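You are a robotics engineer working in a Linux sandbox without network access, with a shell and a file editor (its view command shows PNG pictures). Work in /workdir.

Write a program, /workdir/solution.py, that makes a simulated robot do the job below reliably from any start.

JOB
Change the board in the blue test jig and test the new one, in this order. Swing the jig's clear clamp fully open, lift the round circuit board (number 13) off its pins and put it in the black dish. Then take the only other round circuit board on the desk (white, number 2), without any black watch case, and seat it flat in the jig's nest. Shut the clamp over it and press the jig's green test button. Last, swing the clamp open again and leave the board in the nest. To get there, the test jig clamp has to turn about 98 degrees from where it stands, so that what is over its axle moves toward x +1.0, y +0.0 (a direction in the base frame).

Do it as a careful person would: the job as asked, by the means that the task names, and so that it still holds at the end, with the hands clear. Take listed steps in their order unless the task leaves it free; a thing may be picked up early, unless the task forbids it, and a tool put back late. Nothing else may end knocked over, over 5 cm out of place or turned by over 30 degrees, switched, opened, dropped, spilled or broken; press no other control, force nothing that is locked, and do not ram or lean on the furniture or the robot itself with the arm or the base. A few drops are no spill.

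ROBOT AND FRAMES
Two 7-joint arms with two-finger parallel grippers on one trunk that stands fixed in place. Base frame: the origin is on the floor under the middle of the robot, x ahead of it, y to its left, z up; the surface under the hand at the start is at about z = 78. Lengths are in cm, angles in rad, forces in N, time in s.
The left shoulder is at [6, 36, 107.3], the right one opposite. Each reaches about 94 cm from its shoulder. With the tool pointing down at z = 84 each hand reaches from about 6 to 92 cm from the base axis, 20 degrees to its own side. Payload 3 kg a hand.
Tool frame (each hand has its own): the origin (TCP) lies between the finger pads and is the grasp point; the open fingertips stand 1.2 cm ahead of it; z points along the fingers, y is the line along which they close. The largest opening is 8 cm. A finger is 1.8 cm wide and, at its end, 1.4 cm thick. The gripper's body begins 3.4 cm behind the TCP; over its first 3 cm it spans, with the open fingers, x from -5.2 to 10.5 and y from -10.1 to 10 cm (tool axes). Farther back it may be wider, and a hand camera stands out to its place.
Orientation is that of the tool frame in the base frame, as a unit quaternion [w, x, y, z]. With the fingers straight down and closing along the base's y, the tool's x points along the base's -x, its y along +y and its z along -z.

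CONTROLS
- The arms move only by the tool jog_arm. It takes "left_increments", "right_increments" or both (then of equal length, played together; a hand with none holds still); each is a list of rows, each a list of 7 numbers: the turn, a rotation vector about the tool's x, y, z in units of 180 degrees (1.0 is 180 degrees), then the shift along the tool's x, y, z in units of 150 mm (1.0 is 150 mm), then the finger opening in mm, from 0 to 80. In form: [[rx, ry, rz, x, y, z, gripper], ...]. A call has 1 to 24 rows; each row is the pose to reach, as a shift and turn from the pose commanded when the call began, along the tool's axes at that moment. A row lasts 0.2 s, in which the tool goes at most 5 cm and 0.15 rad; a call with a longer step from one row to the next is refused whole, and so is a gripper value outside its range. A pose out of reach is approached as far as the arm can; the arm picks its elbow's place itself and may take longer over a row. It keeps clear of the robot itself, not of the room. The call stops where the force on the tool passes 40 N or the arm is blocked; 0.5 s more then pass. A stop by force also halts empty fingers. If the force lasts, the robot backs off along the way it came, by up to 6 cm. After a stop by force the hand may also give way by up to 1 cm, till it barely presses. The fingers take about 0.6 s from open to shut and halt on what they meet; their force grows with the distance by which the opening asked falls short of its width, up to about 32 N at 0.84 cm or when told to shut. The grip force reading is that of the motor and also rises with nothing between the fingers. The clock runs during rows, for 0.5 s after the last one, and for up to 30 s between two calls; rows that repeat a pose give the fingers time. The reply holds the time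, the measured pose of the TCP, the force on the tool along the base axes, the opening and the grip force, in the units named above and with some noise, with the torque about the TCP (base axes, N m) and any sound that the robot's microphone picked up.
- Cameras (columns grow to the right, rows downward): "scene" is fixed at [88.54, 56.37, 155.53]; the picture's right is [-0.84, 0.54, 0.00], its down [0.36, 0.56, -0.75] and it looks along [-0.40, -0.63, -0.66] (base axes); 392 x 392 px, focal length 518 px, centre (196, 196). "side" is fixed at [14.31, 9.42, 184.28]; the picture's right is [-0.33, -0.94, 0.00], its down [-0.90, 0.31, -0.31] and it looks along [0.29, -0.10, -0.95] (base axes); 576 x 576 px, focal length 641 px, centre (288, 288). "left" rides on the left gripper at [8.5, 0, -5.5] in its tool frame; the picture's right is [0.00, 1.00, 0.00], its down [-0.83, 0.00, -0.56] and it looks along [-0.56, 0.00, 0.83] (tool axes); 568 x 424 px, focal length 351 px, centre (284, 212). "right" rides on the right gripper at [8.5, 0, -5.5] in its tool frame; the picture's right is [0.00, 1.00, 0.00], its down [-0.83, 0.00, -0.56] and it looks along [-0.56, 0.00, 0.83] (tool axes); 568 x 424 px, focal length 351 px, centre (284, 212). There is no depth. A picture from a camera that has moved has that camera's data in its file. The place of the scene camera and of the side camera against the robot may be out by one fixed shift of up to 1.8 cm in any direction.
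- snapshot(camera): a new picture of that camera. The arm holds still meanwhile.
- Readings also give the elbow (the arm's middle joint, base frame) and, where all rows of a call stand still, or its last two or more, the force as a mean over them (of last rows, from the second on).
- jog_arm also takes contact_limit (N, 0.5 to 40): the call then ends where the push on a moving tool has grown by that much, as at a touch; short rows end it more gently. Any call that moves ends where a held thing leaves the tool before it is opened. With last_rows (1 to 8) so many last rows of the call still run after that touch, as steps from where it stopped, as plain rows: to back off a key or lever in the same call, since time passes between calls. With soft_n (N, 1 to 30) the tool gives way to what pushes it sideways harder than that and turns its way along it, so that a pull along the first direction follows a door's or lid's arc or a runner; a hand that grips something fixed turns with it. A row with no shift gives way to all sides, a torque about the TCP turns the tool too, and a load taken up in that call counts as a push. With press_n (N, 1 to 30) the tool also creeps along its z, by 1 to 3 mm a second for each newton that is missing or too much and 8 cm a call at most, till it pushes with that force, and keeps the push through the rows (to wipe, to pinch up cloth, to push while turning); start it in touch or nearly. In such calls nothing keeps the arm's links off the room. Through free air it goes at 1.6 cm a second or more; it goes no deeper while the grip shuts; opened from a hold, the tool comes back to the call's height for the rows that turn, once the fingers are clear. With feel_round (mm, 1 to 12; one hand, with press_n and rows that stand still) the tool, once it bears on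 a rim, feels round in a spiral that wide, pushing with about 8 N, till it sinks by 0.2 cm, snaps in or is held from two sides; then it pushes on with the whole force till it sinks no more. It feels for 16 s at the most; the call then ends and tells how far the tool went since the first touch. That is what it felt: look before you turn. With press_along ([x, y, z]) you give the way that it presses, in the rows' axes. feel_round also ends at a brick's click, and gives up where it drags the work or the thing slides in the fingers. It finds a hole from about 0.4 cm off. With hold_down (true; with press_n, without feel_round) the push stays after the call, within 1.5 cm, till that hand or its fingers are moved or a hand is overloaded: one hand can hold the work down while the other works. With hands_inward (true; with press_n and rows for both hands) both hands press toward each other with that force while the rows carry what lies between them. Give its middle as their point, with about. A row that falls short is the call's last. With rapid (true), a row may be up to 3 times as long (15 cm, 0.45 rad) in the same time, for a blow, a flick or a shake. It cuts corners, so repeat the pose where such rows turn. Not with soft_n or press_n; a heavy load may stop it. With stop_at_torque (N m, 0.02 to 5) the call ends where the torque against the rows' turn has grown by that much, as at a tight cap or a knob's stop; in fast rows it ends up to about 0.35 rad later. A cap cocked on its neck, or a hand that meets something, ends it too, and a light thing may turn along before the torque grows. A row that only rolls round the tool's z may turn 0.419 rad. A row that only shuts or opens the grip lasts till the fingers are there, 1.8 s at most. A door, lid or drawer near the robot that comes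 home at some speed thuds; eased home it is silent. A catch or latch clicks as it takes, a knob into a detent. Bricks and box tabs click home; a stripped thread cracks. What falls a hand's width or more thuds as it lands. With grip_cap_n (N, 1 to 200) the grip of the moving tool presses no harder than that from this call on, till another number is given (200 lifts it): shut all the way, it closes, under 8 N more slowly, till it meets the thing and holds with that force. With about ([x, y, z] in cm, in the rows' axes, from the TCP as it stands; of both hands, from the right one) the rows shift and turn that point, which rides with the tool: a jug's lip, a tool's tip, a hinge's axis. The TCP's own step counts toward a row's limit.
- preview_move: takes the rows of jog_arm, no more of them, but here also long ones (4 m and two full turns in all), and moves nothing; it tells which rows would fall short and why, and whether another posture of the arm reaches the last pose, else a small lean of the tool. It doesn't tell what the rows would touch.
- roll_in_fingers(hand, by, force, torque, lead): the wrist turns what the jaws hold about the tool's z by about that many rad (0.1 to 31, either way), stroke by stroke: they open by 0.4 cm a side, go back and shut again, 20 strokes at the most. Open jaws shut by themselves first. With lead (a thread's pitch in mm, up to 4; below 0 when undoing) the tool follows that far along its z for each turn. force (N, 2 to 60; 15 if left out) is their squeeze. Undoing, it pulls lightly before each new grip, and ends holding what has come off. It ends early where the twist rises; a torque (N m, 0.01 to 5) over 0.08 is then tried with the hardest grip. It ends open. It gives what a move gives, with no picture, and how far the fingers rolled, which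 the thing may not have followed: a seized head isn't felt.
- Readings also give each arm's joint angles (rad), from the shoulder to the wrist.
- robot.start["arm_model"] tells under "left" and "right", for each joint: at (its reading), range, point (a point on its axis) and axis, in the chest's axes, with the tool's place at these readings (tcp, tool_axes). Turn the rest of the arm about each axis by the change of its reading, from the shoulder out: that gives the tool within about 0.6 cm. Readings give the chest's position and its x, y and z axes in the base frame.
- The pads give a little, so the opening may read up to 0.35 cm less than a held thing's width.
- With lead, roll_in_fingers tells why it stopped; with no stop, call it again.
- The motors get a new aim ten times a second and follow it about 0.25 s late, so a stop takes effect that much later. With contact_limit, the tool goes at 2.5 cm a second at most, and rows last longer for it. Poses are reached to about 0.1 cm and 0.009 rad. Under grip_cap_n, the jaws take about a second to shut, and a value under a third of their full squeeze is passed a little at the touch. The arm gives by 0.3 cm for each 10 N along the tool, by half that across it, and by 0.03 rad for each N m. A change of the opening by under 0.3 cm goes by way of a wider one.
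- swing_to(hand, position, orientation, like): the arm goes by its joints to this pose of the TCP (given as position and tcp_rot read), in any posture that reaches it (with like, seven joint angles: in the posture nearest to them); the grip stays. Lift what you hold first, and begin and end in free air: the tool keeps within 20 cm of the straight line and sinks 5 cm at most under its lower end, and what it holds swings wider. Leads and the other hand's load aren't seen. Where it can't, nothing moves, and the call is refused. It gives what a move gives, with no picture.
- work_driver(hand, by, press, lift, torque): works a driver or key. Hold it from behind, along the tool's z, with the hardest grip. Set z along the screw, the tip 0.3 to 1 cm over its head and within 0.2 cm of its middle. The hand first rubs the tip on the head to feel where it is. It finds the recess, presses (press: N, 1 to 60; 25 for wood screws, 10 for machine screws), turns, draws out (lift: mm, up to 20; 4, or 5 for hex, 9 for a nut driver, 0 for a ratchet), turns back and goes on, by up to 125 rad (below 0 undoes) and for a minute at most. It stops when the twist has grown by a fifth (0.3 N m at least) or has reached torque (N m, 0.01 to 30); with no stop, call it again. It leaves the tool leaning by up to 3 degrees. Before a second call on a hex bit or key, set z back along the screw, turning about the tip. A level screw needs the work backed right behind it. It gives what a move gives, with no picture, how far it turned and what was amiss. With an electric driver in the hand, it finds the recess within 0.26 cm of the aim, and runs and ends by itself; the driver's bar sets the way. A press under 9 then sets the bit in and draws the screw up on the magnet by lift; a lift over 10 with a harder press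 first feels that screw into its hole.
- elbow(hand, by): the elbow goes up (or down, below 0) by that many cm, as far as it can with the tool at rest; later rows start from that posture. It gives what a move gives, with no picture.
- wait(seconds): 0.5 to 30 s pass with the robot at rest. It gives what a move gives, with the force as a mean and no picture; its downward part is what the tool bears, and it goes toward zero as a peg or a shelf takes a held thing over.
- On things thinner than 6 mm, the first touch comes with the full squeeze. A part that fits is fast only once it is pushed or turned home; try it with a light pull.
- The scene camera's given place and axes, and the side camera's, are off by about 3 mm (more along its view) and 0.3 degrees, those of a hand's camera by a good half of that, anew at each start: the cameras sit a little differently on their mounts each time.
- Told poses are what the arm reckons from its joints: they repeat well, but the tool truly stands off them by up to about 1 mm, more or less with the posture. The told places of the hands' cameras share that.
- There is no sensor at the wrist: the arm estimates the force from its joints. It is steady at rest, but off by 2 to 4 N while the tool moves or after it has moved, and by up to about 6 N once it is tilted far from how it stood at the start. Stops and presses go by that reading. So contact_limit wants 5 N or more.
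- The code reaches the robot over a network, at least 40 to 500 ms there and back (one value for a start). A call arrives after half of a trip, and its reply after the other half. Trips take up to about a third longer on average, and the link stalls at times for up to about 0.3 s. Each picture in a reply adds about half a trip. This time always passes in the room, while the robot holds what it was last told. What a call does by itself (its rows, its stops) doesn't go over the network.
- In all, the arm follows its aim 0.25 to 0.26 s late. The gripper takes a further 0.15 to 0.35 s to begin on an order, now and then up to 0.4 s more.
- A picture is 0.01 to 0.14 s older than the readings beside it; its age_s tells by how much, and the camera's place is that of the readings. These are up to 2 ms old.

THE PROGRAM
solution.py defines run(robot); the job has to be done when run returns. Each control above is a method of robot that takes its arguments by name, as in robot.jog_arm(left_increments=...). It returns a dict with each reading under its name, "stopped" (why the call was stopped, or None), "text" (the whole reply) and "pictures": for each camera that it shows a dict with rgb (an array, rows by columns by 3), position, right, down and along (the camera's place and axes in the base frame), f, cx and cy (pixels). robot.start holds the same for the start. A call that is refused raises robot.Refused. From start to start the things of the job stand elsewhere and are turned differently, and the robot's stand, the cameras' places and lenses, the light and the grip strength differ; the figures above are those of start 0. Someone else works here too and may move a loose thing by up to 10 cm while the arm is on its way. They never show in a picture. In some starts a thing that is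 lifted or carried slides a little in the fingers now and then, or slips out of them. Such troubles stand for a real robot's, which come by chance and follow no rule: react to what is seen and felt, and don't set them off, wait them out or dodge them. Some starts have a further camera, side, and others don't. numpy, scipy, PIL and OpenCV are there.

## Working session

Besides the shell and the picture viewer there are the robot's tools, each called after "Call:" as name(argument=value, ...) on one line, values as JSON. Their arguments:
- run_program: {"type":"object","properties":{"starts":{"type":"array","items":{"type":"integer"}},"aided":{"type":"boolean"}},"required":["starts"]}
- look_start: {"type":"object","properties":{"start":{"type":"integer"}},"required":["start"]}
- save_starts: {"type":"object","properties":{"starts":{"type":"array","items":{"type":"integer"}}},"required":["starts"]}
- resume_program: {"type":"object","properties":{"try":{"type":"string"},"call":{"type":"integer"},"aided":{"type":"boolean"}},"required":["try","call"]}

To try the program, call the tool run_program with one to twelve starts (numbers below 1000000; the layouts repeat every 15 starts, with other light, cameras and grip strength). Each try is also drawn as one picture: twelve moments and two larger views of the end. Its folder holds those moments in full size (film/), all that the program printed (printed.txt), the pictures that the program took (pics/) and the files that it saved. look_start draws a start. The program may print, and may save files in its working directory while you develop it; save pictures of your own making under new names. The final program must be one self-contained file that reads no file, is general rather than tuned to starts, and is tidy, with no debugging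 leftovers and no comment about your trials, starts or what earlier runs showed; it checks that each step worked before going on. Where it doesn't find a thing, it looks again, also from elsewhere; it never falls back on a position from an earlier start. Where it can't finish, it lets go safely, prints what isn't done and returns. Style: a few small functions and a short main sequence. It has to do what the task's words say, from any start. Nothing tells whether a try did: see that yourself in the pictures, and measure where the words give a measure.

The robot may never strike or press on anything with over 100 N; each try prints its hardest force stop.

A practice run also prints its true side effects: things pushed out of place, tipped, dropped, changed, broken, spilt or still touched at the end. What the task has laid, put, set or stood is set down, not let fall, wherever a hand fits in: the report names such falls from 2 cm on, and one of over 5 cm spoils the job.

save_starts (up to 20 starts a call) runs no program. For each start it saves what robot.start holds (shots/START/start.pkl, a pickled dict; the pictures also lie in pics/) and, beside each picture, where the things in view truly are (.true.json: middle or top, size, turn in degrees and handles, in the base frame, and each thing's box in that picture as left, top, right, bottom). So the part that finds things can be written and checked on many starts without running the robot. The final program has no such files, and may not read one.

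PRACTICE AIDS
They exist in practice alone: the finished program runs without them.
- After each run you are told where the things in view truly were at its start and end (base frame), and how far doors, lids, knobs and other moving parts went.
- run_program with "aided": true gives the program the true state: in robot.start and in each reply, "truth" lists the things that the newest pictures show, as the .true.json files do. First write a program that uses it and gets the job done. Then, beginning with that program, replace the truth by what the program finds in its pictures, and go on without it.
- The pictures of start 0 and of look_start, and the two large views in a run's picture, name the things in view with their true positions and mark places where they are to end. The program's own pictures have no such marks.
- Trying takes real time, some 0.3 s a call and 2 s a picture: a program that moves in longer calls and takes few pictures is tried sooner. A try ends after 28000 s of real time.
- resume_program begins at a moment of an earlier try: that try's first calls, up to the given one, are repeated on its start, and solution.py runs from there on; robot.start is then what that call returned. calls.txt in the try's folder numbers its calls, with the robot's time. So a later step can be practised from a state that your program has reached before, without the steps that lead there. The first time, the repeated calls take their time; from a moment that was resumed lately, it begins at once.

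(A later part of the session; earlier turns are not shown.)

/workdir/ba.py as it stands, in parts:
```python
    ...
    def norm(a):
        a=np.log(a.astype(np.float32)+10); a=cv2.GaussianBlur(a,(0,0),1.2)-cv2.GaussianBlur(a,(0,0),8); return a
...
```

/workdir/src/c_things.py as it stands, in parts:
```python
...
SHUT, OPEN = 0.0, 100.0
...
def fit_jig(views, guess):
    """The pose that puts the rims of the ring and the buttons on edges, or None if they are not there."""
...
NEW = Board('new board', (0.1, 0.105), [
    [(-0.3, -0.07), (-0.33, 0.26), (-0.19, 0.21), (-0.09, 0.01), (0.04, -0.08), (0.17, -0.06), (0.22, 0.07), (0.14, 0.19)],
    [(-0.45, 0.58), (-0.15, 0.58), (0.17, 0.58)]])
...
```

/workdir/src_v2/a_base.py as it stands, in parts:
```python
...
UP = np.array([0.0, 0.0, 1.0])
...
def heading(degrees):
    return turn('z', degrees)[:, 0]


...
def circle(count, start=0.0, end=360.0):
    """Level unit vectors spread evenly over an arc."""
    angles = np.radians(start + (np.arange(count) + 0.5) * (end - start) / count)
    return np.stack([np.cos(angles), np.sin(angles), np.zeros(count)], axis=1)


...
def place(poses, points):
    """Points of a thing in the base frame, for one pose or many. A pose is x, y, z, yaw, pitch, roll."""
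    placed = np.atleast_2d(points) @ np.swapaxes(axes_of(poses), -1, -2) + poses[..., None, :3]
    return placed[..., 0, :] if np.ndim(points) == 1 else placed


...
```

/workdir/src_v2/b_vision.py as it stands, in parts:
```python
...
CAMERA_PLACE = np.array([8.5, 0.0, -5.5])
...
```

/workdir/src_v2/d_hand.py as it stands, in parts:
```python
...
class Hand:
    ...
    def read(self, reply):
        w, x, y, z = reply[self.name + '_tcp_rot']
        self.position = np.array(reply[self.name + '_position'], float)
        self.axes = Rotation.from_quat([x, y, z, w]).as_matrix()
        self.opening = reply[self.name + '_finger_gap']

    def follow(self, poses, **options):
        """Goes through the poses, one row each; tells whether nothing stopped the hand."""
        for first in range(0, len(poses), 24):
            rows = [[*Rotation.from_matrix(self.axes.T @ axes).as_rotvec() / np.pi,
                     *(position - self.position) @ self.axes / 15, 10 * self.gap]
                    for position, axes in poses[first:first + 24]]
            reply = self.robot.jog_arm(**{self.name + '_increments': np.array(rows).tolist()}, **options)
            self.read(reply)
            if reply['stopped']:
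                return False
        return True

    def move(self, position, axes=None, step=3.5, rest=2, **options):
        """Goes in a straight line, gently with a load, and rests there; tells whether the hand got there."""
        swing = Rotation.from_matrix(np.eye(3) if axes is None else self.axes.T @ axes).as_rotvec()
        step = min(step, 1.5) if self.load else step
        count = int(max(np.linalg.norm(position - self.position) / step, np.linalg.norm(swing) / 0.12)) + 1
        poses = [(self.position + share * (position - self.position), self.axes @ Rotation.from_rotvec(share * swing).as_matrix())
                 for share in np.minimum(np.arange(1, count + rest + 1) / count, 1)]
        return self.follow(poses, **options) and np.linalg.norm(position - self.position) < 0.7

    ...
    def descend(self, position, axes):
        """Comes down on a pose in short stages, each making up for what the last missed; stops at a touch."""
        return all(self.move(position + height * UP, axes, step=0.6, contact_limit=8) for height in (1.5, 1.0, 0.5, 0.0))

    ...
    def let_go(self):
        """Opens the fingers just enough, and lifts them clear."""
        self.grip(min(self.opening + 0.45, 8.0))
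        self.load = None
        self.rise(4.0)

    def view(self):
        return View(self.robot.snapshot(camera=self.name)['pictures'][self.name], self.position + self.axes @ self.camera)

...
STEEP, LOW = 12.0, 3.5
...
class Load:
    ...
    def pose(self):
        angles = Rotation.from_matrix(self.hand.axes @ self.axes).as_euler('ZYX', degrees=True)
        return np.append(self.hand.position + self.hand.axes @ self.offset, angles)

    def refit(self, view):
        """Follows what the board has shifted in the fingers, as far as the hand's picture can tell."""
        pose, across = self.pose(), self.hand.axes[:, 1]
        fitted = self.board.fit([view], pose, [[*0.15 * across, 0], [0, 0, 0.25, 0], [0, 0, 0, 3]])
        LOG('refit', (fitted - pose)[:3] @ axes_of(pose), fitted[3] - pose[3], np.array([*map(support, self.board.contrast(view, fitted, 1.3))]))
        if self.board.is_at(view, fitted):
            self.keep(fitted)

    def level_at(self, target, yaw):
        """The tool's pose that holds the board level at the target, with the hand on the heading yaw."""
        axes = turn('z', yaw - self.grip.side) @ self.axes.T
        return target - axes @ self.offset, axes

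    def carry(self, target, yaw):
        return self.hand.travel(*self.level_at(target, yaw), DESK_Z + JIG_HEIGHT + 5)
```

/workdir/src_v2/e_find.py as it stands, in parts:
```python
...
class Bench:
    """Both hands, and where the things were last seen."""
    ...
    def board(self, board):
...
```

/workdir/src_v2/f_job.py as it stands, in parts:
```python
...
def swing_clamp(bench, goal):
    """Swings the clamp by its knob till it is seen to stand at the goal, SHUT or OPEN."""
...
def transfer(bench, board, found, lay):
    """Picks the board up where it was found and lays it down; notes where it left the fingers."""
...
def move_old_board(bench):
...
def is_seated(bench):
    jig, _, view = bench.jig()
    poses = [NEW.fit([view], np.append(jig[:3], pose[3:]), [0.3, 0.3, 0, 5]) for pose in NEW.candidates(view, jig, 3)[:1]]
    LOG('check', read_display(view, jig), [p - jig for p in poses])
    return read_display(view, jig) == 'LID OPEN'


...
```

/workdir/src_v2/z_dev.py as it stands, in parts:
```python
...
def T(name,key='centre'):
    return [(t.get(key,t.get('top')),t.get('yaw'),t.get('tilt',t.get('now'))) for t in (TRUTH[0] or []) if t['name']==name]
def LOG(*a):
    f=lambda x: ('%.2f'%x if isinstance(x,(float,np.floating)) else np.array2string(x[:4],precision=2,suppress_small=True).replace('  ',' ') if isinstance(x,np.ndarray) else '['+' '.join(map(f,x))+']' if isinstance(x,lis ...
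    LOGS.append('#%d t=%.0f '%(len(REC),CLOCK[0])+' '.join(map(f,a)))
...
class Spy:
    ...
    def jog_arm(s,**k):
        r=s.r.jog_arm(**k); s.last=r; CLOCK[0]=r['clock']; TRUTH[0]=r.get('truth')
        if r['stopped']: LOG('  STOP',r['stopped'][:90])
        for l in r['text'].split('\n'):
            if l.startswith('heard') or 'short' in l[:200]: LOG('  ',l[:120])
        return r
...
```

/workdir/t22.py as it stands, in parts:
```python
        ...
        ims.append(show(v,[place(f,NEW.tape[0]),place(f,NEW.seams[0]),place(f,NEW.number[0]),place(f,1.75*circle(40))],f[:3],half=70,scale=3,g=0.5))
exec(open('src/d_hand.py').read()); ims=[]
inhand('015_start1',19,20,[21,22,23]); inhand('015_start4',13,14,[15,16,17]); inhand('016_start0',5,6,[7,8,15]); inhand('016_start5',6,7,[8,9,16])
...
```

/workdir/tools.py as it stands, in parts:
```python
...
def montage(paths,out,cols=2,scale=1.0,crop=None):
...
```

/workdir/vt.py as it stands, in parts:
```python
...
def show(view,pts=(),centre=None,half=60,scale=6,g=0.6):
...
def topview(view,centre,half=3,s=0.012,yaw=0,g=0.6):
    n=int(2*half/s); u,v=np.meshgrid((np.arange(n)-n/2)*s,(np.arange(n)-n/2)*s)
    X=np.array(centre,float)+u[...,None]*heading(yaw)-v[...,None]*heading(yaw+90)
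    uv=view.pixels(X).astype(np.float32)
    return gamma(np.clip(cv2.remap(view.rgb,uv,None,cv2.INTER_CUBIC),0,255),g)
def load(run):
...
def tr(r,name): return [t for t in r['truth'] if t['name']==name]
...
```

```bash
cd /workdir && cat > t4.py <<'E'
from vt import *
ims=[]
for run,i in (('018_start1',19),('018_start4',21)):
    R=load(run); vs=[R[i]['v'],R[i+1]['v']]; print(R[i]['tag'],tr(R[i],'test jig nest'))
    g=np.array([*tr(R[i+1],'test jig nest')[0]['top'][:2],82.4,0,0,0.])
    j=fit_jig(vs,g); print(j,[fit_jig([v],g)[:4] for v in vs],[v.origin for v in vs])
    for v in vs:
        d=np.linalg.norm(v.origin-j[:3])
        ims.append(show(v,[place(j,2.38*circle(40)),place(j,1.82*circle(40))],j[:3],half=int(1000/d),scale=d*0.28,g=0.8))
montage(ims,'o.png',cols=2)
E
python3 t4.py
```

```text
lay_in_nest<transfer<seat_new_board [{'name': 'test jig nest', 'top': [66.7, 21.5, 82.0], 'size': [4.1, 4.1], 'yaw': -90.0}]
[66.82 21.52 82.27  0.97  0.    0.  ] [array([66.81, 21.55, 82.27, -0.61]), array([66.83, 21.51, 82.27,  2.96])] [array([57.61, 21.28, 98.6 ]), array([57.56, 21.11, 90.01])]Traceback (most recent call last):
  File "/workdir/t4.py", line 9, in <module>
    ims.append(show(v,[place(j,2.38*circle(40)),place(j,1.82*circle(40))],j[:3],half=int(1000/d),scale=d*0.28,g=0.8))
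               ~~~~^^^^^^^^^^^^^^^^^^^^^^^^^^^^^^^^^^^^^^^^^^^^^^^^^^^^^^^^^^^^^^^^^^^^^^^^^^^^^^^^^^^^^^^^^^^^^^^^^
  File "/workdir/vt.py", line 8, in show
    im=cv2.warpAffine(im,M,(2*half*scale,)*2,flags=cv2.INTER_CUBIC)
cv2.error: OpenCV(4.12.0) :-1: error: (-5:Bad argument) in function 'warpAffine'
> Overload resolution failed:
>  - Can't parse 'dsize'. Sequence item with index 0 has a wrong type
>  - Can't parse 'dsize'. Sequence item with index 0 has a wrong type
```

```bash
cd /workdir && sed -i 's/half=int(1000\/d),scale=d\*0.28/half=int(1000\/d),scale=int(round(d*0.28))/' t4.py && python3 t4.py
```

```text
lay_in_nest<transfer<seat_new_board [{'name': 'test jig nest', 'top': [66.7, 21.5, 82.0], 'size': [4.1, 4.1], 'yaw': -90.0}]
[66.82 21.52 82.27  0.97  0.    0.  ] [array([66.81, 21.55, 82.27, -0.61]), array([66.83, 21.51, 82.27,  2.96])] [array([57.61, 21.28, 98.6 ]), array([57.56, 21.11, 90.01])]
lay_in_nest<transfer<seat_new_board [{'name': 'test jig nest', 'top': [66.8, 16.5, 82.0], 'size': [4.1, 4.1], 'yaw': -91.0}]
[66.89 16.48 82.32  0.9   0.    0.  ] [array([66.91, 16.48, 82.29,  0.88]), array([66.91, 16.48, 82.31,  2.74])] [array([57.76, 16.38, 98.59]), array([57.79, 16.18, 89.94])]
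```

View /workdir/o.png

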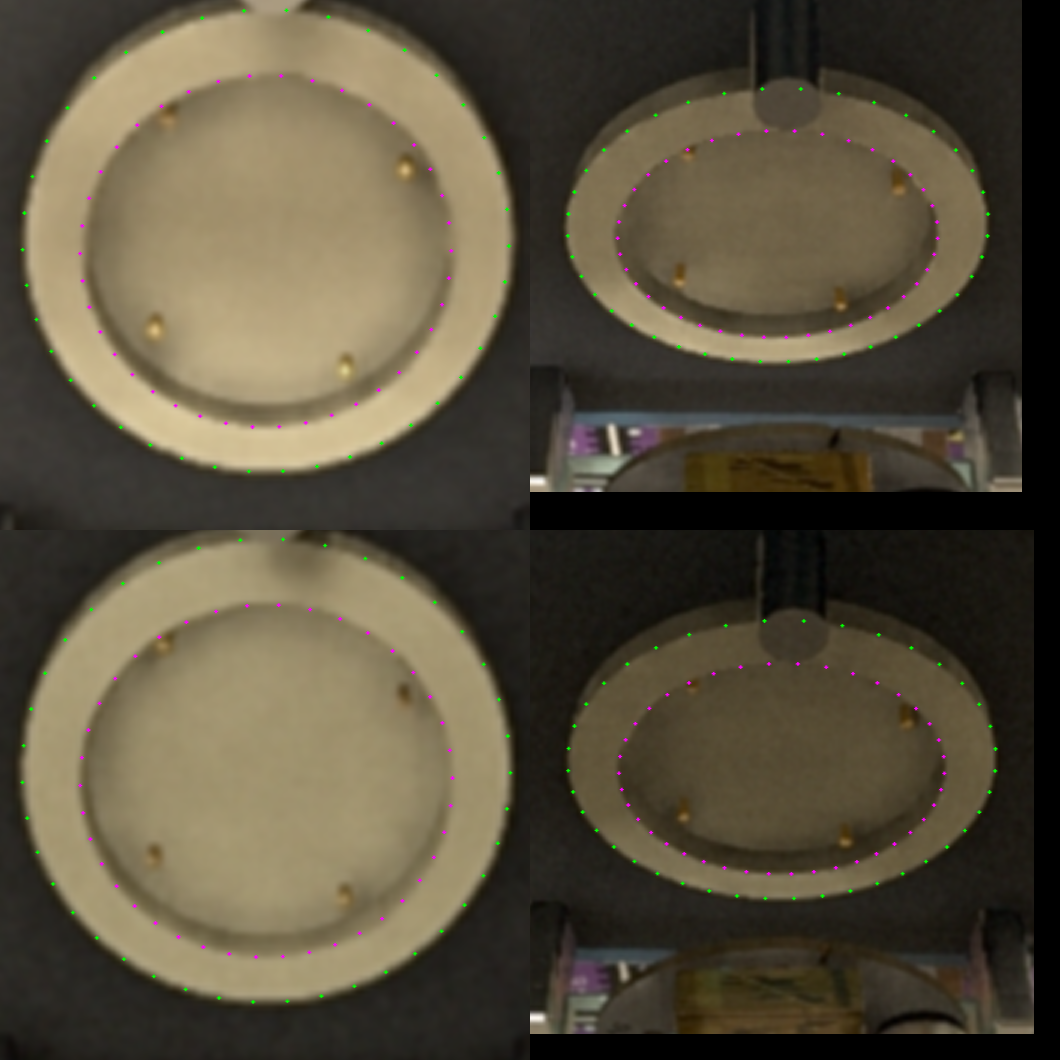

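```bash
cd /workdir && cat > t5.py <<'E'
from vt import *
ims=[]
for run,I in (('018_start1',(21,23,24,27,29,30,33)),('018_start4',(23,24))):
    R=load(run)
    for i in I:
        v=R[i]['v']; print(i,R[i]['tag'],R[i]['cam'],tr(R[i],'circuit board'))
        g=np.array([*tr(R[i],'test jig nest')[0]['top'][:2],82.4,0,0,0.])
        j=fit_jig([v],g)
        if j is None: j=g
        ims.append(topview(v,j[:3],half=2.6,s=0.013,yaw=-90,g=0.8))
montage(ims,'o.png',cols=3)
E
python3 t5.py
```

```text
21 examine<find<jig left [{'name': 'circuit board', 'centre': [43.0, 21.3, 78.8], 'size': [3.5, 3.5, 0.8], 'yaw': -90.0, 'tilt': 0, 'foot_top_z': [78.4, 79.2]}, {'name': 'circuit board', 'centre': [66.8, 21.6, 82.5], 'size': [3.5, 3.5, 0.8], 'yaw': -39.0, 'tilt': 2, 'foot_top_z': [82.1, 83.0]}]
23 examine<find<board<seat_new_board left [{'name': 'circuit board', 'centre': [43.0, 21.3, 78.8], 'size': [3.5, 3.5, 0.8], 'yaw': -90.0, 'tilt': 0, 'foot_top_z': [78.4, 79.2]}, {'name': 'circuit board', 'centre': [66.8, 21.6, 82.5], 'size': [3.5, 3.5, 0.8], 'yaw': -39.0, 'tilt': 2, 'foot_top_z': [82.1, 83.0]}]
24 pick_board<transfer<seat_new_board left [{'name': 'circuit board', 'centre': [43.0, 21.3, 78.8], 'size': [3.5, 3.5, 0.8], 'yaw': -90.0, 'tilt': 0, 'foot_top_z': [78.4, 79.2]}, {'name': 'circuit board', 'centre': [66.8, 21.6, 82.5], 'size': [3.5, 3.5, 0.8], 'yaw': -39.0, 'tilt': 2, 'foot_top_z': [82.1, 83.0]}]
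27 examine<find<jig left [{'name': 'circuit board', 'centre': [43.0, 21.3, 78.8], 'size': [3.5, 3.5, 0.8], 'yaw': -90.0, 'tilt': 0, 'foot_top_z': [78.4, 79.2]}, {'name': 'circuit board', 'centre': [66.8, 21.6, 82.5], 'size': [3.5, 3.5, 0.8], 'yaw': -45.0, 'tilt': 2, 'foot_top_z': [82.1, 83.0]}]
29 examine<find<board<seat_new_board left [{'name': 'circuit board', 'centre': [43.0, 21.3, 78.8], 'size': [3.5, 3.5, 0.8], 'yaw': -90.0, 'tilt': 0, 'foot_top_z': [78.4, 79.2]}, {'name': 'circuit board', 'centre': [66.8, 21.6, 82.5], 'size': [3.5, 3.5, 0.8], 'yaw': -45.0, 'tilt': 2, 'foot_top_z': [82.1, 83.0]}]
30 pick_board<transfer<seat_new_board left [{'name': 'circuit board', 'centre': [43.0, 21.3, 78.8], 'size': [3.5, 3.5, 0.8], 'yaw': -90.0, 'tilt': 0, 'foot_top_z': [78.4, 79.2]}, {'name': 'circuit board', 'centre': [66.8, 21.6, 82.5], 'size': [3.5, 3.5, 0.8], 'yaw': -45.0, 'tilt': 2, 'foot_top_z': [82.1, 83.0]}]
33 examine<find<jig left [{'name': 'circuit board', 'centre': [43.0, 21.3, 78.8], 'size': [3.5, 3.5, 0.8], 'yaw': -90.0, 'tilt': 0, 'foot_top_z': [78.4, 79.2]}, {'name': 'circuit board', 'centre': [66.7, 21.5, 82.5], 'size': [3.5, 3.5, 0.8], 'yaw': -42.0, 'tilt': 0, 'foot_top_z': [82.1, 82.9]}]
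23 examine<find<jig left [{'name': 'circuit board', 'centre': [26.0, -13.2, 78.8], 'size': [3.5, 3.5, 0.8], 'yaw': -90.0, 'tilt': 0, 'foot_top_z': [78.4, 79.2]}, {'name': 'circuit board', 'centre': [66.9, 16.5, 82.5], 'size': [3.5, 3.5, 0.8], 'yaw': -40.0, 'tilt': 2, 'foot_top_z': [82.1, 83.0]}]
24 examine<find<board left [{'name': 'circuit board', 'centre': [26.0, -13.2, 78.8], 'size': [3.5, 3.5, 0.8], 'yaw': -90.0, 'tilt': 0, 'foot_top_z': [78.4, 79.2]}, {'name': 'circuit board', 'centre': [66.9, 16.5, 82.5], 'size': [3.5, 3.5, 0.8], 'yaw': -40.0, 'tilt': 2, 'foot_top_z': [82.1, 83.0]}]
```

View /workdir/o.png

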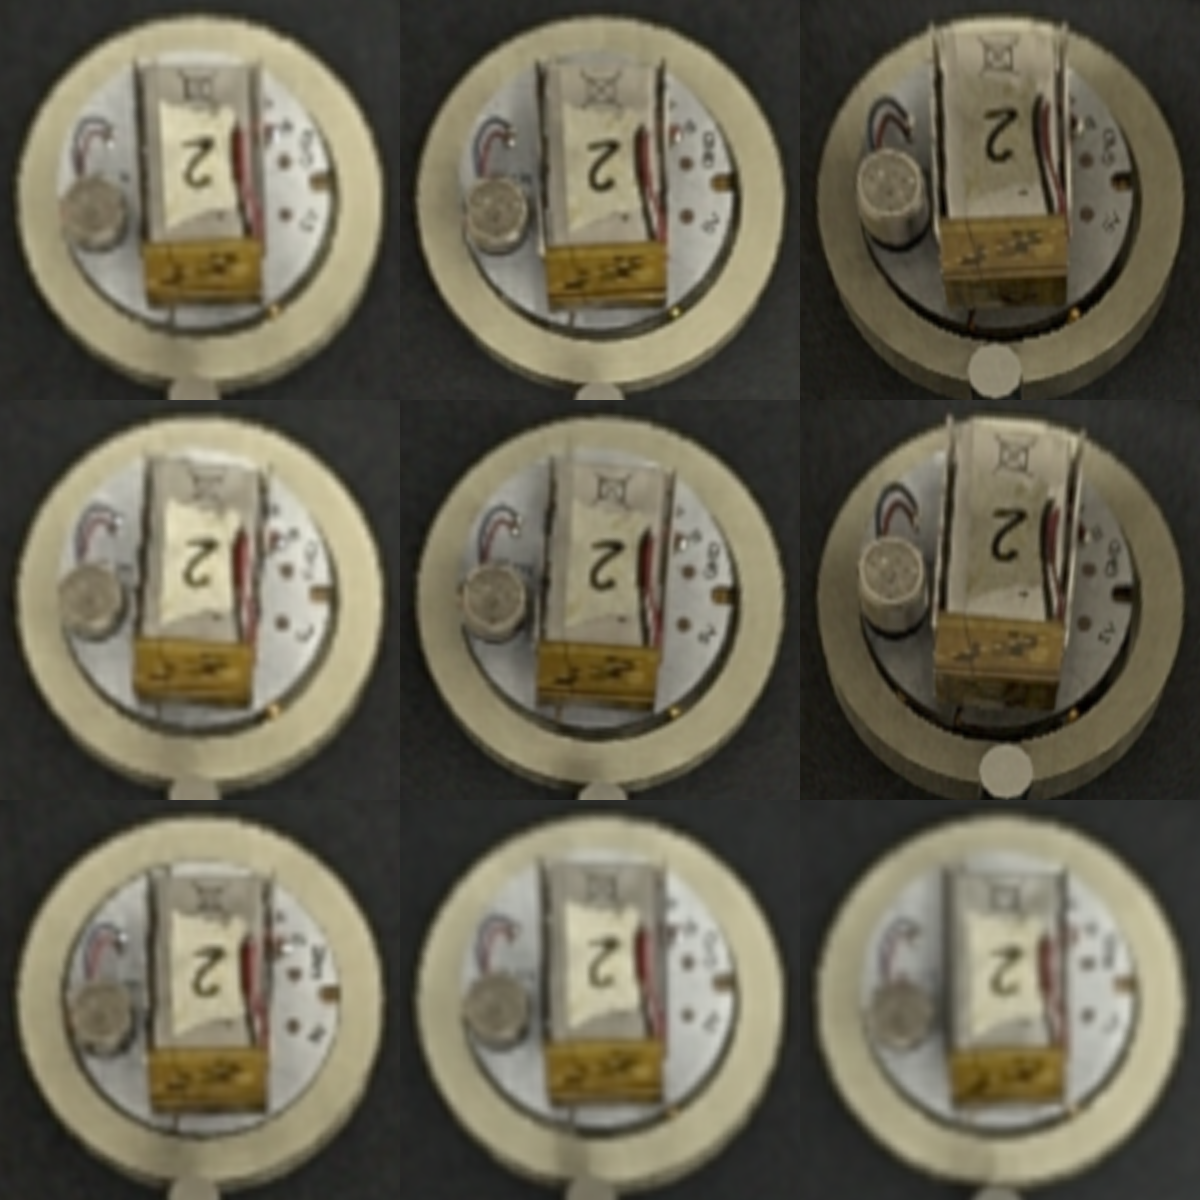

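```bash
cd /workdir && cat e.sh; grep -l feel_round -r . --include=*.py --include=calls.txt | head; grep -n "" runs/018_start4/calls.txt | sed -n '95,120p' | cut -c1-150
```

```text
#!/bin/bash
cd /workdir; cat src/[a-y]_*.py exp/$1.py src/z_dev.py > solution.py; python3 -m py_compile solution.py && wc -l solution.py
95:95 198.6 s snapshot
96:96 206.0 s jog_arm
97:97 206.3 s snapshot
98:98 208.3 s jog_arm
99:99 208.6 s snapshot
100:100 213.7 s jog_arm
101:101 214.1 s snapshot
102:102 214.6 s snapshot
103:103 224.3 s jog_arm
104:104 224.7 s snapshot
105:105 229.2 s jog_arm
106:106 230.6 s jog_arm
107:107 230.9 s snapshot
108:108 232.8 s jog_arm
109:109 235.5 s jog_arm
110:110 235.9 s snapshot
111:111 240.3 s jog_arm
112:112 240.7 s snapshot
113:113 245.4 s jog_arm
114:114 246.8 s jog_arm
115:115 247.1 s snapshot
116:116 249.1 s jog_arm
117:117 251.5 s jog_arm
118:118 251.8 s snapshot
119:119 258.3 s jog_arm
120:120 258.6 s snapshot
```

```bash
cd /workdir && sed -n '74,94p' runs/018_start4/calls.txt | tr '\n' ';'; echo; ls runs/018_start4/pics | tr '\n' ' ' | cut -c1-900
```

```text
74 157.3 s jog_arm;75 159.1 s jog_arm;76 161.2 s jog_arm;77 163.0 s jog_arm;78 164.6 s jog_arm;79 170.2 s jog_arm;80 171.4 s jog_arm;81 171.8 s snapshot;82 174.5 s jog_arm;83 174.9 s snapshot;84 177.4 s jog_arm;85 178.8 s jog_arm;86 180.3 s jog_arm;87 181.7 s jog_arm;88 184.0 s jog_arm;89 186.2 s jog_arm;90 187.8 s jog_arm;91 192.7 s jog_arm;92 195.7 s jog_arm;93 196.0 s snapshot;94 198.2 s jog_arm;
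000_left.json 000_left.png 000_right.json 000_right.png 000_scene.json 000_scene.png 000_side.json 000_side.png 004_side.json 004_side.png 005_scene.json 005_scene.png 007_left.json 007_left.png 024_left.json 024_left.png 027_side.json 027_side.png 028_scene.json 028_scene.png 030_right.json 030_right.png 034_left.json 034_left.png 037_left.json 037_left.png 039_left.json 039_left.png 042_left.json 042_left.png 045_left.json 045_left.png 047_left.json 047_left.png 062_left.json 062_left.png 073_right.json 073_right.png 077_right.json 077_right.png 081_side.json 081_side.png 082_scene.json 082_scene.png 085_right.json 085_right.png 088_right.json 088_right.png 091_right.json 091_right.png 105_right.json 105_right.png 107_right.json 107_right.png 119_left.json 119_left.png 121_left.json 121_left.png 124_left.json 124_left.png 126_left.json 126_left.png 128_side.json 128_side.png 129_scene.
```

```bash
cd /workdir && cat > exp/feel.py <<'E'


def run(robot):
    hand = Hand.__new__(Hand); hand.robot, hand.name, hand.load, hand.gap, hand.camera = robot, 'right', None, 0, CAMERA_PLACE
    hand.read(robot.start)
    P0, A0 = hand.position.copy() - 3.45 * UP, hand.axes.copy()
    hand.view()
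    for off in [(0, 0), (0.2, 0), (-0.3, 0), (0, 0.25), (-0.05, -0.25), (0.15, 0.15)]:
        p = P0 + [*off, 0]
        for h in (1.5, 1.0, 0.5): hand.move(p + h * UP, A0, step=0.6)
        LOG('above', np.array(off), hand.position - P0)
        r = robot.jog_arm(right_increments=[[0, 0, 0, 0, 0, 0, 0]] * 3, press_n=5, feel_round=3, press_along=(-UP @ hand.axes).tolist())
        hand.read(r)
        LOG('felt', hand.position - P0, np.array(r['right_contact_force']), hand.opening, [l for l in r['text'].split('\n') if not l.startswith(('left', 'right', 'chest', 'truth'))][:4])
        hand.view()
        LOG('  truth', T('circuit board')[-1], T('test jig nest'))
        hand.move(hand.position + 1.0 * UP, step=0.5)
E
./e.sh feel
```

```text
859 solution.py
```

Call:
resume_program(try="018_start4", call=83, aided=true)

```text
start 4: the program ran to its end; ended at 263 s after 37 calls; force stops 0; side effects: board is still touched; picture: runs/019_start4/film.png
truly, at the start (base frame, cm): test jig clamp middle [66.7, 16.5, 83.7], turned to 0.0 degrees (shut 0.0, open 100.0); circuit board middle [66.7, 16.5, 82.5], turned -90.0 degrees; parts dish middle [26.1, -13.3, 79.2], turned -78.0 degrees; circuit board middle [74.6, -15.7, 79.5], turned -90.0 degrees; test jig nest top [66.7, 16.5, 82.0], turned -90.0 degrees; test jig test button middle [58.4, 13.5, 82.1], slid to -0.0 (shut 0.0, open 0.2); lamp head middle [87.3, -31.2, 115.4], turned to -0.0 degrees (shut 0.0, open 80.0); charger power switch middle [53.7, 44.9, 81.7], slid to 0.0 (shut 0.0, open 1.2); wristwatch middle [67.1, -15.2, 80.2], turned -90.0 degrees; first part of the stud strap middle [68.2, -11.6, 79.6], turned to -0.3 degrees (shut -40.0, open 40.0); charger middle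 [56.5, 36.5, 79.7], turned -90.0 degrees; second part of the stud strap middle [70.2, -10.5, 79.1], turned to -0.1 degrees (shut -40.0, open 40.0); first part of the holed strap middle [69.4, -17.7, 79.6], turned to 0.3 degrees (shut -40.0, open 40.0); third part of the stud strap middle [72.5, -10.5, 78.9], turned to 0.1 degrees (shut -40.0, open 40.0); last part of the holed strap middle [73.1, -12.0, 79.0], turned to -0.0 degrees (shut -40.0, open 40.0); second part of the holed strap middle [71.4, -16.7, 79.2], turned to 0.4 degrees (shut -40.0, open 40.0)
truly, at the end (base frame, cm): test jig clamp middle [71.2, 16.5, 87.1], turned to 100.0 degrees (shut 0.0, open 100.0); circuit board middle [26.0, -13.2, 78.8], turned -90.0 degrees; parts dish middle [26.1, -13.3, 79.2], turned -78.0 degrees; circuit board middle [66.6, 16.4, 83.5], turned -39.0 degrees; test jig nest top [66.8, 16.5, 82.0], turned -91.0 degrees; test jig test button middle [58.5, 13.6, 82.1], slid to -0.0 (shut 0.0, open 0.2); test jig spring pins middle [66.7, 16.5, 82.2], slid to -0.0 (shut 0.0, open 0.1); test jig middle [61.6, 13.5, 80.9], turned -91.0 degrees; test jig flash button middle [58.5, 18.0, 82.1], slid to -0.0 (shut 0.0, open 0.2); test jig erase button middle [58.4, 9.2, 82.1], slid to -0.0 (shut 0.0, open 0.2); rubber stamp middle [78.5, 17.5, 81.9], turned -90.0 degrees; test jig power switch middle [54.6, 13.0, 82.7], slid to 1.2 (shut 0.0, open 1.2); label printer print button middle [85.5, 29.9, 83.6], slid to -0.0 (shut 0.0, open 0.2); charger middle [56.5, 36.5, 79.7], turned -90.0 degrees; charger cord middle [90.5, 22.3, 78.6]; twin-tip probe middle [68.0, 39.9, 78.6], turned -90.0 degrees
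truly, parts that move: test jig clamp turns from 0 (shut) to 100 (open) degrees: 0 at the start, 0 to 100 on the way, 100 at the end; test jig test button slides from 0 (shut) to 2 (open) mm: -0 at the start, -0 to -0 on the way, -0 at the end; lamp head turns from 0 (shut) to 80 (open) degrees: -0 at the start, -0 to -0 on the way, -0 at the end; charger power switch slides from 0 (shut) to 12 (open) mm: 0 at the start, 0 to 0 on the way, 0 at the end; first part of the stud strap turns from -40 (shut) to 40 (open) degrees: -0.3 at the start, -0.3 to -0.3 on the way, -0.3 at the end; second part of the stud strap turns from -40 (shut) to 40 (open) degrees: -0.1 at the start, -0.1 to -0.1 on the way, -0.1 at the end; first part of the holed strap turns from -40 (shut) to 40 (open) degrees: 0.3 at the start, 0.3 to 0.6 on the way, 0.6 at the end; third part of the stud strap turns from -40 (shut) to 40 (open) degrees: 0.1 at the start, 0.1 to 0.1 on the way, 0.1 at the end
```

```bash
cd /workdir && cut -c1-520 runs/019_start4/log.txt
```

```text
#1 t=180 above [0 0] [ 0.04 -0.02 0.5 ]
#1 t=187   STOP stopped in row 3 (right hand): it sank and bears again, or is held from two sides; the com
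#1 t=187 felt [-0.07 0.05 0.02] [-1.2 -1.2 1.4] 1.39 [clock: 187.3 the right tool went since the first touch: [-0.1, 0.04, -0.25] stopped in row 3 (right hand): it sank and bears again, or is held from two sides; the commanded pose is now the measured one]
#2 t=187   truth ([66.8, 16.5, 82.4], -39.0, 0) [([66.8, 16.5, 82.0], -91.0, None)]
#2 t=194 above [0.2 0. ] [0.21 0.01 0.57]
#2 t=201   STOP stopped in row 3 (right hand): it sank and bears again, or is held from two sides; the com
#2 t=201 felt [-0.06 -0.08 -0.01] [-0.7 -0.7 2. ] 1.39 [clock: 201.0 the right tool went since the first touch: [-0.28, -0.07, -0.55] stopped in row 3 (right hand): it sank and bears again, or is held from two sides; the commanded pose is now the measured one]
#3 t=201   truth ([66.8, 16.5, 82.4], -42.0, 0) [([66.8, 16.5, 82.0], -91.0, None)]
#3 t=208 above [-0.3 0. ] [-0.35 0.04 0.44]
#3 t=216   STOP stopped in row 3 (right hand): it sank and bears again, or is held from two sides; the com
#3 t=216 felt [-0.12 0.15 -0.01] [-0.4 0.2 0. ] 1.42 [clock: 216.4 the right tool went since the first touch: [0.24, 0.11, -0.11] stopped in row 3 (right hand): it sank and bears again, or is held from two sides; the commanded pose is now the measured one]
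#4 t=216   truth ([66.7, 16.6, 82.6], -38.0, 5) [([66.8, 16.5, 82.0], -91.0, None)]
#4 t=223 above [0.  0.25] [0.03 0.24 0.49]
#4 t=230   STOP stopped in row 3 (right hand): it sank and bears again, or is held from two sides; the com
#4 t=230 felt [-0.22 -0.07 0.01] [-1.9 0.2 1.5] 1.39 [clock: 229.9 the right tool went since the first touch: [-0.25, -0.3, -0.1] stopped in row 3 (right hand): it sank and bears again, or is held from two sides; the commanded pose is now the measured one]
#5 t=230   truth ([66.6, 16.4, 82.6], -39.0, 4) [([66.8, 16.5, 82.0], -91.0, None)]
#5 t=237 above [-0.05 -0.25] [-0.06 -0.26 0.48]
#5 t=247   STOP stopped in row 3 (right hand): it sank and bears again, or is held from two sides; the com
#5 t=247 felt [-0.23 0.14 -0.01] [ 0.  0. -1.1] 1.39 [clock: 246.9 the right tool went since the first touch: [-0.19, 0.41, -0.09] stopped in row 3 (right hand): it sank and bears again, or is held from two sides; the commanded pose is now the measured one]
#6 t=247   truth ([66.6, 16.6, 82.6], -40.0, 4) [([66.8, 16.5, 82.0], -91.0, None)]
#6 t=254 above [0.15 0.15] [0.16 0.18 0.55]
#6 t=261   STOP stopped in row 3 (right hand): it sank and bears again, or is held from two sides; the com
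#6 t=261 felt [-0.11 -0.14 0. ] [-1. -0.8 1.6] 1.39 [clock: 260.9 the right tool went since the first touch: [-0.19, -0.33, -0.08] stopped in row 3 (right hand): it sank and bears again, or is held from two sides; the commanded pose is now the measured one]
#7 t=261   truth ([66.7, 16.4, 82.6], -39.0, 4) [([66.8, 16.5, 82.0], -91.0, None)]
```

```bash
cd /workdir && sed -i 's/for off in .*/for off in [(0, 0.18), (0, -0.18), (0.15, 0.15), (0.3, -0.1), (-0.1, 0.15), (-0.15, -0.1), (-0.2, 0), (0.1, 0)]:/; s/\[l for l in r.*/r["text"].split("first touch:")[-1][:22])/' exp/feel.py && ./e.sh feel
```

```text
859 solution.py
```

Call:
resume_program(try="018_start4", call=83, aided=true)

```text
start 4: the program ran to its end; ended at 305 s after 49 calls; force stops 0; side effects: board is still touched; picture: runs/020_start4/film.png
truly, at the start (base frame, cm): test jig clamp middle [66.7, 16.5, 83.7], turned to 0.0 degrees (shut 0.0, open 100.0); circuit board middle [66.7, 16.5, 82.5], turned -90.0 degrees; parts dish middle [26.1, -13.3, 79.2], turned -78.0 degrees; circuit board middle [74.6, -15.7, 79.5], turned -90.0 degrees; test jig nest top [66.7, 16.5, 82.0], turned -90.0 degrees; test jig test button middle [58.4, 13.5, 82.1], slid to -0.0 (shut 0.0, open 0.2); lamp head middle [87.3, -31.2, 115.4], turned to -0.0 degrees (shut 0.0, open 80.0); charger power switch middle [53.7, 44.9, 81.7], slid to 0.0 (shut 0.0, open 1.2); wristwatch middle [67.1, -15.2, 80.2], turned -90.0 degrees; first part of the stud strap middle [68.2, -11.6, 79.6], turned to -0.3 degrees (shut -40.0, open 40.0); charger middle [56.5, 36.5, 79.7], turned -90.0 degrees; second part of the stud strap middle [70.2, -10.5, 79.1], turned to -0.1 degrees (shut -40.0, open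 40.0); first part of the holed strap middle [69.4, -17.7, 79.6], turned to 0.3 degrees (shut -40.0, open 40.0); third part of the stud strap middle [72.5, -10.5, 78.9], turned to 0.1 degrees (shut -40.0, open 40.0); last part of the holed strap middle [73.1, -12.0, 79.0], turned to -0.0 degrees (shut -40.0, open 40.0); second part of the holed strap middle [71.4, -16.7, 79.2], turned to 0.4 degrees (shut -40.0, open 40.0)
truly, at the end (base frame, cm): test jig clamp middle [71.2, 16.3, 87.1], turned to 100.0 degrees (shut 0.0, open 100.0); circuit board middle [26.0, -13.2, 78.8], turned -90.0 degrees; parts dish middle [26.1, -13.3, 79.2], turned -78.0 degrees; circuit board middle [66.7, 16.2, 83.6], turned -38.0 degrees; test jig nest top [66.8, 16.4, 82.0], turned -91.0 degrees; test jig test button middle [58.5, 13.5, 82.1], slid to -0.0 (shut 0.0, open 0.2); test jig spring pins middle [66.8, 16.4, 82.2], slid to -0.0 (shut 0.0, open 0.1); test jig middle [61.6, 13.5, 80.9], turned -91.0 degrees; test jig flash button middle [58.6, 17.9, 82.1], slid to -0.0 (shut 0.0, open 0.2); test jig erase button middle [58.4, 9.1, 82.1], slid to -0.0 (shut 0.0, open 0.2); rubber stamp middle [78.5, 17.5, 81.9], turned -90.0 degrees; test jig power switch middle [54.6, 13.0, 82.7], slid to 1.2 (shut 0.0, open 1.2); label printer print button middle [85.5, 29.9, 83.6], slid to -0.0 (shut 0.0, open 0.2); charger middle [56.5, 36.5, 79.7], turned -90.0 degrees; charger cord middle [90.5, 22.3, 78.6]; twin-tip probe middle [68.0, 39.9, 78.6], turned -90.0 degrees
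truly, parts that move: test jig clamp turns from 0 (shut) to 100 (open) degrees: 0 at the start, 0 to 100 on the way, 100 at the end; test jig test button slides from 0 (shut) to 2 (open) mm: -0 at the start, -0 to -0 on the way, -0 at the end; lamp head turns from 0 (shut) to 80 (open) degrees: -0 at the start, -0 to -0 on the way, -0 at the end; charger power switch slides from 0 (shut) to 12 (open) mm: 0 at the start, 0 to 0 on the way, 0 at the end; first part of the stud strap turns from -40 (shut) to 40 (open) degrees: -0.3 at the start, -0.3 to -0.3 on the way, -0.3 at the end; second part of the stud strap turns from -40 (shut) to 40 (open) degrees: -0.1 at the start, -0.1 to -0.1 on the way, -0.1 at the end; first part of the holed strap turns from -40 (shut) to 40 (open) degrees: 0.3 at the start, 0.3 to 0.3 on the way, 0.3 at the end; third part of the stud strap turns from -40 (shut) to 40 (open) degrees: 0.1 at the start, 0.1 to 0.1 on the way, 0.1 at the end
```

```bash
cd /workdir && grep -v STOP runs/020_start4/log.txt | cut -c1-120
```

```text
#1 t=180 above [0.  0.18] [0.06 0.1 0.46]
#1 t=186 felt [0.04 0.03 0.17] [-1.1 -0.6 0.3] 1.39  [-0.02, -0.1, -0.07]

#2 t=186   truth ([66.9, 16.5, 82.5], -40.0, 3) [([66.8, 16.5, 82.0], -91.0, None)]
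#2 t=193 above [ 0.  -0.18] [-0.02 -0.2  0.57]
#2 t=200 felt [-0.06 0.07 -0.03] [-1.9 -2.8 2.2] 1.42  [-0.03, 0.27, -0.25]

#3 t=200   truth ([66.8, 16.5, 82.4], -39.0, 1) [([66.8, 16.5, 82.0], -91.0, None)]
#3 t=206 above [0.15 0.15] [0.16 0.18 0.5 ]
#3 t=215 felt [-0.07 -0.02 -0.04] [ 0.6 -0.1 -0.8] 1.39  [-0.2, -0.2, -0.27]
c
#4 t=215   truth ([66.8, 16.5, 82.5], -40.0, 1) [([66.8, 16.5, 82.0], -91.0, None)]
#4 t=222 above [ 0.3 -0.1] [ 0.32 -0.09 0.6 ]
#4 t=234 felt [-0.45 -0.04 -0.01] [-0.9 0.2 1.2] 1.39  [-0.79, 0.06, -0.57]

#5 t=234   truth ([66.4, 16.4, 82.6], -40.0, 4) [([66.8, 16.5, 82.0], -91.0, None)]
#5 t=241 above [-0.1  0.15] [-0.04 0.15 0.51]
#5 t=248 felt [-0.15 -0.05 -0.05] [-1. -0.6 0.9] 1.39  [-0.11, -0.17, -0.07]
#6 t=248   truth ([66.7, 16.4, 82.6], -38.0, 4) [([66.8, 16.5, 82.0], -91.0, None)]
#6 t=255 above [-0.15 -0.1 ] [-0.13 -0.11 0.46]
#6 t=267 felt [-0.02 -0.03 -0.08] [-0.5 -0.1 0.4] 1.39  [0.11, 0.06, -0.06]
c
#7 t=267   truth ([66.8, 16.4, 82.5], -39.0, 4) [([66.8, 16.4, 82.0], -91.0, None)]
#7 t=274 above [-0.2 0. ] [-0.18 -0.05 0.52]
#7 t=289 felt [-0.41 0.01 -0.04] [-2.2 -1.2 -0.5] 1.39  [-0.19, -0.03, 0.02]

#8 t=289   truth ([66.4, 16.5, 82.6], -39.0, 5) [([66.8, 16.4, 82.0], -91.0, None)]
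#8 t=296 above [0.1 0. ] [ 0.07 -0.03 0.55]
#8 t=303 felt [-0.11 -0.22 0. ] [-2.6 1.3 -0.3] 1.39  [-0.15, -0.19, 0.03]

#9 t=303   truth ([66.7, 16.2, 82.6], -38.0, 5) [([66.8, 16.4, 82.0], -91.0, None)]
```

```bash
cd /workdir && python3 - <<'E'
s=open('src/d_hand.py').read()
s=s.replace('''        for first in range(0, len(poses), 24):
            rows = [[*Rotation.from_matrix(self.axes.T @ axes).as_rotvec() / np.pi,
                     *(position - self.position) @ self.axes / 15, 10 * self.gap]
                    for position, axes in poses[first:first + 24]]
            reply = self.robot.jog_arm(**{self.name + '_increments': np.array(rows).tolist()}, **options)
            self.read(reply)
            if reply['stopped']:
                return False
        return True
''','''        for first in range(0, len(poses), 24):
            rows = []
            for position, axes in poses[first:first + 24]:
                rows.append([*Rotation.from_matrix(self.axes.T @ axes).as_rotvec() / np.pi,
                             *(position - self.position) @ self.axes / 15, 10 * self.gap])
            reply = self.robot.jog_arm(**{self.name + '_increments': np.array(rows).tolist()}, **options)
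            self.read(reply)
            turned = Rotation.from_matrix(self.axes.T @ axes).magnitude()
            if reply['stopped'] or np.linalg.norm(position - self.position) > 0.7 or turned > 0.025:
                return False
        return True
''')
s=s.replace('''"""Goes through the poses, one row each; tells whether nothing stopped the hand."""''','''"""Goes through the poses, one row each; tells whether the hand got there."""''')
s=s.replace("return self.follow(poses, **options) and np.linalg.norm(position - self.position) < 0.7","return self.follow(poses, **options)")
open('src/d_hand.py','w').write(s)
E
cat > exp/seat.py <<'E'

MODE=[None]
def lay_in_nest(bench, hand):
    load, jig, views = hand.load, bench.seen['jig'], []
    yaw = jig[3]
    for height in (STEEP, LOW):
        if not load.carry(jig[:3] + height * UP, yaw):
            return
        views.append(hand.view())
        jig = fit_jig(views, jig)
        if jig is None:
            bench.jig()
            return
    load.refit(views[-1])
    mode, err = MODE[0]
    spot = jig[:3] + np.array([*err, 0]) + [-0.06, 0, 0]
    if mode == 'plain':
        hand.descend(*load.level_at(spot + 0.05 * UP, yaw))
    else:
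        hand.descend(*load.level_at(spot + 0.3 * heading(yaw) + 0.05 * UP, yaw))
        LOG('down', load.pose() - jig, T('circuit board')[-1:])
        hand.move(*load.level_at(spot - 0.05 * heading(yaw) + 0.05 * UP, yaw), step=0.1)
    LOG('nest', mode, np.array(err), jig, load.pose() - jig, np.array(bench.robot.last[hand.name+'_contact_force']), T('circuit board')[-1:])
    if load.pose()[2] < jig[2] + 0.7:
        hand.let_go()


def run(robot):
    bench = Bench(robot)
    swing_clamp(bench, OPEN)
    move_old_board(bench)
    for m in [('slide', (0, 0)), ('plain', (0, 0)), ('slide', (0.08, 0.08)), ('slide', (-0.1, 0)), ('plain', (0, 0)), ('slide', (0, -0.12)), ('slide', (-0.08, 0.1)), ('plain', (0, 0)), ('slide', (0, 0))]:
        MODE[0] = m
        transfer(bench, NEW, bench.board(NEW), lay_in_nest)
        LOG('RESULT', m, is_seated(bench), T('circuit board')[-1:], T('test jig nest'))
E
./e.sh seat
```

```text
879 solution.py
```

Call:
run_program(starts=[2,9], aided=true)

```text
start 2: the program ran to its end; ended at 503 s after 314 calls; force stops 0; side effects: none; picture: runs/021_start2/film.png
truly, at the start (base frame, cm): test jig clamp middle [66.7, 16.5, 83.7], turned to 0.0 degrees (shut 0.0, open 100.0); circuit board middle [66.7, 16.5, 82.5], turned -90.0 degrees; parts dish middle [31.1, 1.1, 79.2], turned -106.0 degrees; circuit board middle [74.6, -15.7, 79.5], turned -90.0 degrees; test jig nest top [66.7, 16.5, 82.0], turned -90.0 degrees; test jig test button middle [58.4, 13.5, 82.1], slid to -0.0 (shut 0.0, open 0.2); lamp head middle [87.3, -31.3, 115.4], turned to -0.0 degrees (shut 0.0, open 80.0); charger middle [56.5, 36.5, 79.7], turned -90.0 degrees; test jig flash button middle [58.4, 17.9, 82.1], slid to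 -0.0 (shut 0.0, open 0.2); charger power switch middle [53.7, 44.9, 81.7], slid to 0.0 (shut 0.0, open 1.2); test jig power switch middle [54.5, 12.9, 82.7], slid to 1.2 (shut 0.0, open 1.2); wristwatch middle [67.1, -15.2, 80.2], turned -90.0 degrees; first part of the holed strap middle [69.4, -17.8, 79.6], turned to 0.3 degrees (shut -40.0, open 40.0); first part of the stud strap middle [68.2, -11.7, 79.6], turned to -0.3 degrees (shut -40.0, open 40.0); test jig erase button middle [58.4, 9.1, 82.1], slid to -0.0 (shut 0.0, open 0.2); test jig middle [61.5, 13.5, 80.9], turned -90.0 degrees
truly, at the end (base frame, cm): test jig clamp middle [71.1, 16.5, 87.1], turned to 100.0 degrees (shut 0.0, open 100.0); circuit board middle [31.0, 1.0, 78.8], turned -90.0 degrees; parts dish middle [31.1, 1.0, 79.2], turned -106.0 degrees; circuit board middle [66.9, 16.6, 82.6], turned -40.0 degrees; test jig nest top [66.7, 16.5, 82.0], turned -90.0 degrees; test jig test button middle [58.4, 13.5, 82.1], slid to -0.0 (shut 0.0, open 0.2); test jig flash button middle [58.4, 17.9, 82.1], slid to -0.0 (shut 0.0, open 0.2); test jig middle [61.5, 13.5, 80.9], turned -90.0 degrees; test jig erase button middle [58.4, 9.1, 82.1], slid to -0.0 (shut 0.0, open 0.2); test jig power switch middle [54.5, 12.9, 82.7], slid to 1.2 (shut 0.0, open 1.2); rubber stamp middle [78.5, 17.5, 81.9], turned -90.0 degrees; charger middle [56.5, 36.5, 79.7], turned -90.0 degrees; top gift box lid middle [73.2, -44.5, 94.5], turned to -0.0 degrees (shut 0.0, open 150.0); label printer print button middle [85.5, 29.9, 83.6], slid to -0.0 (shut 0.0, open 0.2); top gift box middle [73.4, -44.6, 91.8], turned -96.0 degrees; pill pouch middle [76.5, -6.8, 78.0], its own corners [[72.1, -2.1, 78.0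], [73.0, -12.1, 78.0], [81.0, -11.4, 78.0], [80.1, -1.4, 78.0]], 100% lying open
truly, parts that move: test jig clamp turns from 0 (shut) to 100 (open) degrees: 0 at the start, 0 to 100 on the way, 100 at the end; test jig test button slides from 0 (shut) to 2 (open) mm: -0 at the start, -0 to -0 on the way, -0 at the end; lamp head turns from 0 (shut) to 80 (open) degrees: -0 at the start, -0 to -0 on the way, -0 at the end; test jig flash button slides from 0 (shut) to 2 (open) mm: -0 at the start, -0 to -0 on the way, -0 at the end; charger power switch slides from 0 (shut) to 12 (open) mm: 0 at the start, 0 to 0 on the way, 0 at the end; test jig power switch slides from 0 (shut) to 12 (open) mm: 12 at the start, 12 to 12 on the way, 12 at the end; first part of the holed strap turns from -40 (shut) to 40 (open) degrees: 0.3 at the start, 0.3 to 0.3 on the way, 0.3 at the end; first part of the stud strap turns from -40 (shut) to 40 (open) degrees: -0.3 at the start, -0.3 to -0.3 on the way, -0.3 at the end

start 9: the program ran to its end; ended at 532 s after 289 calls; force stops 0; side effects: none; picture: runs/021_start9/film.png
truly, at the start (base frame, cm): test jig clamp middle [71.7, 16.5, 83.7], turned to 0.0 degrees (shut 0.0, open 100.0); circuit board middle [71.7, 16.5, 82.5], turned -90.0 degrees; parts dish middle [34.0, 7.3, 79.2], turned -147.0 degrees; circuit board middle [79.6, -15.7, 79.5], turned -90.0 degrees; test jig nest top [71.7, 16.5, 82.0], turned -90.0 degrees; test jig test button middle [63.4, 13.5, 82.1], slid to -0.0 (shut 0.0, open 0.2); build list middle [61.0, -25.7, 78.0], its own corners [[56.8, -14.5, 78.0], [53.9, -35.3, 78.0], [65.3, -36.9, 78.0], [68.2, -16.1, 78.0]], 100% lying open; test jig power switch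 middle [59.5, 12.9, 82.7], slid to 1.2 (shut 0.0, open 1.2); test jig flash button middle [63.4, 17.9, 82.1], slid to -0.0 (shut 0.0, open 0.2); wristwatch middle [72.1, -15.2, 80.2], turned -90.0 degrees; charger middle [61.5, 36.5, 79.7], turned -90.0 degrees; charger power switch middle [58.7, 44.9, 81.7], slid to 0.0 (shut 0.0, open 1.2); first part of the stud strap middle [73.2, -11.6, 79.6], turned to -0.3 degrees (shut -40.0, open 40.0); first part of the holed strap middle [74.4, -17.7, 79.6], turned to 0.3 degrees (shut -40.0, open 40.0); test jig erase button middle [63.4, 9.1, 82.1], slid to -0.0 (shut 0.0, open 0.2); second part of the stud strap middle [75.2, -10.5, 79.1], turned to -0.1 degrees (shut -40.0, open 40.0)
truly, at the end (base frame, cm): test jig clamp middle [76.7, 16.5, 87.1], turned to 99.5 degrees (shut 0.0, open 100.0); circuit board middle [33.6, 7.3, 78.8], turned -90.0 degrees; parts dish middle [34.0, 7.3, 79.2], turned -147.0 degrees; circuit board middle [73.8, 17.3, 82.8], turned -46.0 degrees; test jig nest top [72.3, 16.7, 82.0], turned -93.0 degrees; test jig test button middle [63.9, 14.1, 82.1], slid to -0.0 (shut 0.0, open 0.2); test jig flash button middle [64.1, 18.5, 82.1], slid to -0.0 (shut 0.0, open 0.2); test jig erase button middle [63.7, 9.7, 82.1], slid to -0.0 (shut 0.0, open 0.2); test jig middle [67.0, 13.9, 80.9], turned -93.0 degrees; test jig power switch middle [60.0, 13.7, 82.7], slid to 1.2 (shut 0.0, open 1.2); rubber stamp middle [83.5, 17.5, 81.9], turned -90.0 degrees; charger middle [61.5, 36.5, 79.7], turned -90.0 degrees; label printer print button middle [90.5, 29.9, 83.6], slid to -0.0 (shut 0.0, open 0.2); pill pouch middle [81.5, -6.7, 78.0], its own corners [[77.1, -2.1, 78.0], [78.0, -12.1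, 78.0], [86.0, -11.4, 78.0], [85.1, -1.4, 78.0]], 100% lying open; twin-tip probe middle [73.0, 39.9, 78.6], turned -90.0 degrees; second part of the stud strap middle [75.2, -10.5, 79.1], turned to -0.1 degrees (shut -40.0, open 40.0)
truly, parts that move: test jig clamp turns from 0 (shut) to 100 (open) degrees: 0 at the start, 0 to 100 on the way, 99.5 at the end; test jig test button slides from 0 (shut) to 2 (open) mm: -0 at the start, -0 to -0 on the way, -0 at the end; test jig power switch slides from 0 (shut) to 12 (open) mm: 12 at the start, 12 to 12 on the way, 12 at the end; test jig flash button slides from 0 (shut) to 2 (open) mm: -0 at the start, -0 to -0 on the way, -0 at the end; charger power switch slides from 0 (shut) to 12 (open) mm: 0 at the start, 0 to 0 on the way, 0 at the end; first part of the stud strap turns from -40 (shut) to 40 (open) degrees: -0.3 at the start, -0.3 to -0.3 on the way, -0.3 at the end; first part of the holed strap turns from -40 (shut) to 40 (open) degrees: 0.3 at the start, 0.3 to 0.4 on the way, 0.4 at the end; test jig erase button slides from 0 (shut) to 2 (open) mm: -0 at the start, -0 to -0 on the way, -0 at the end
```

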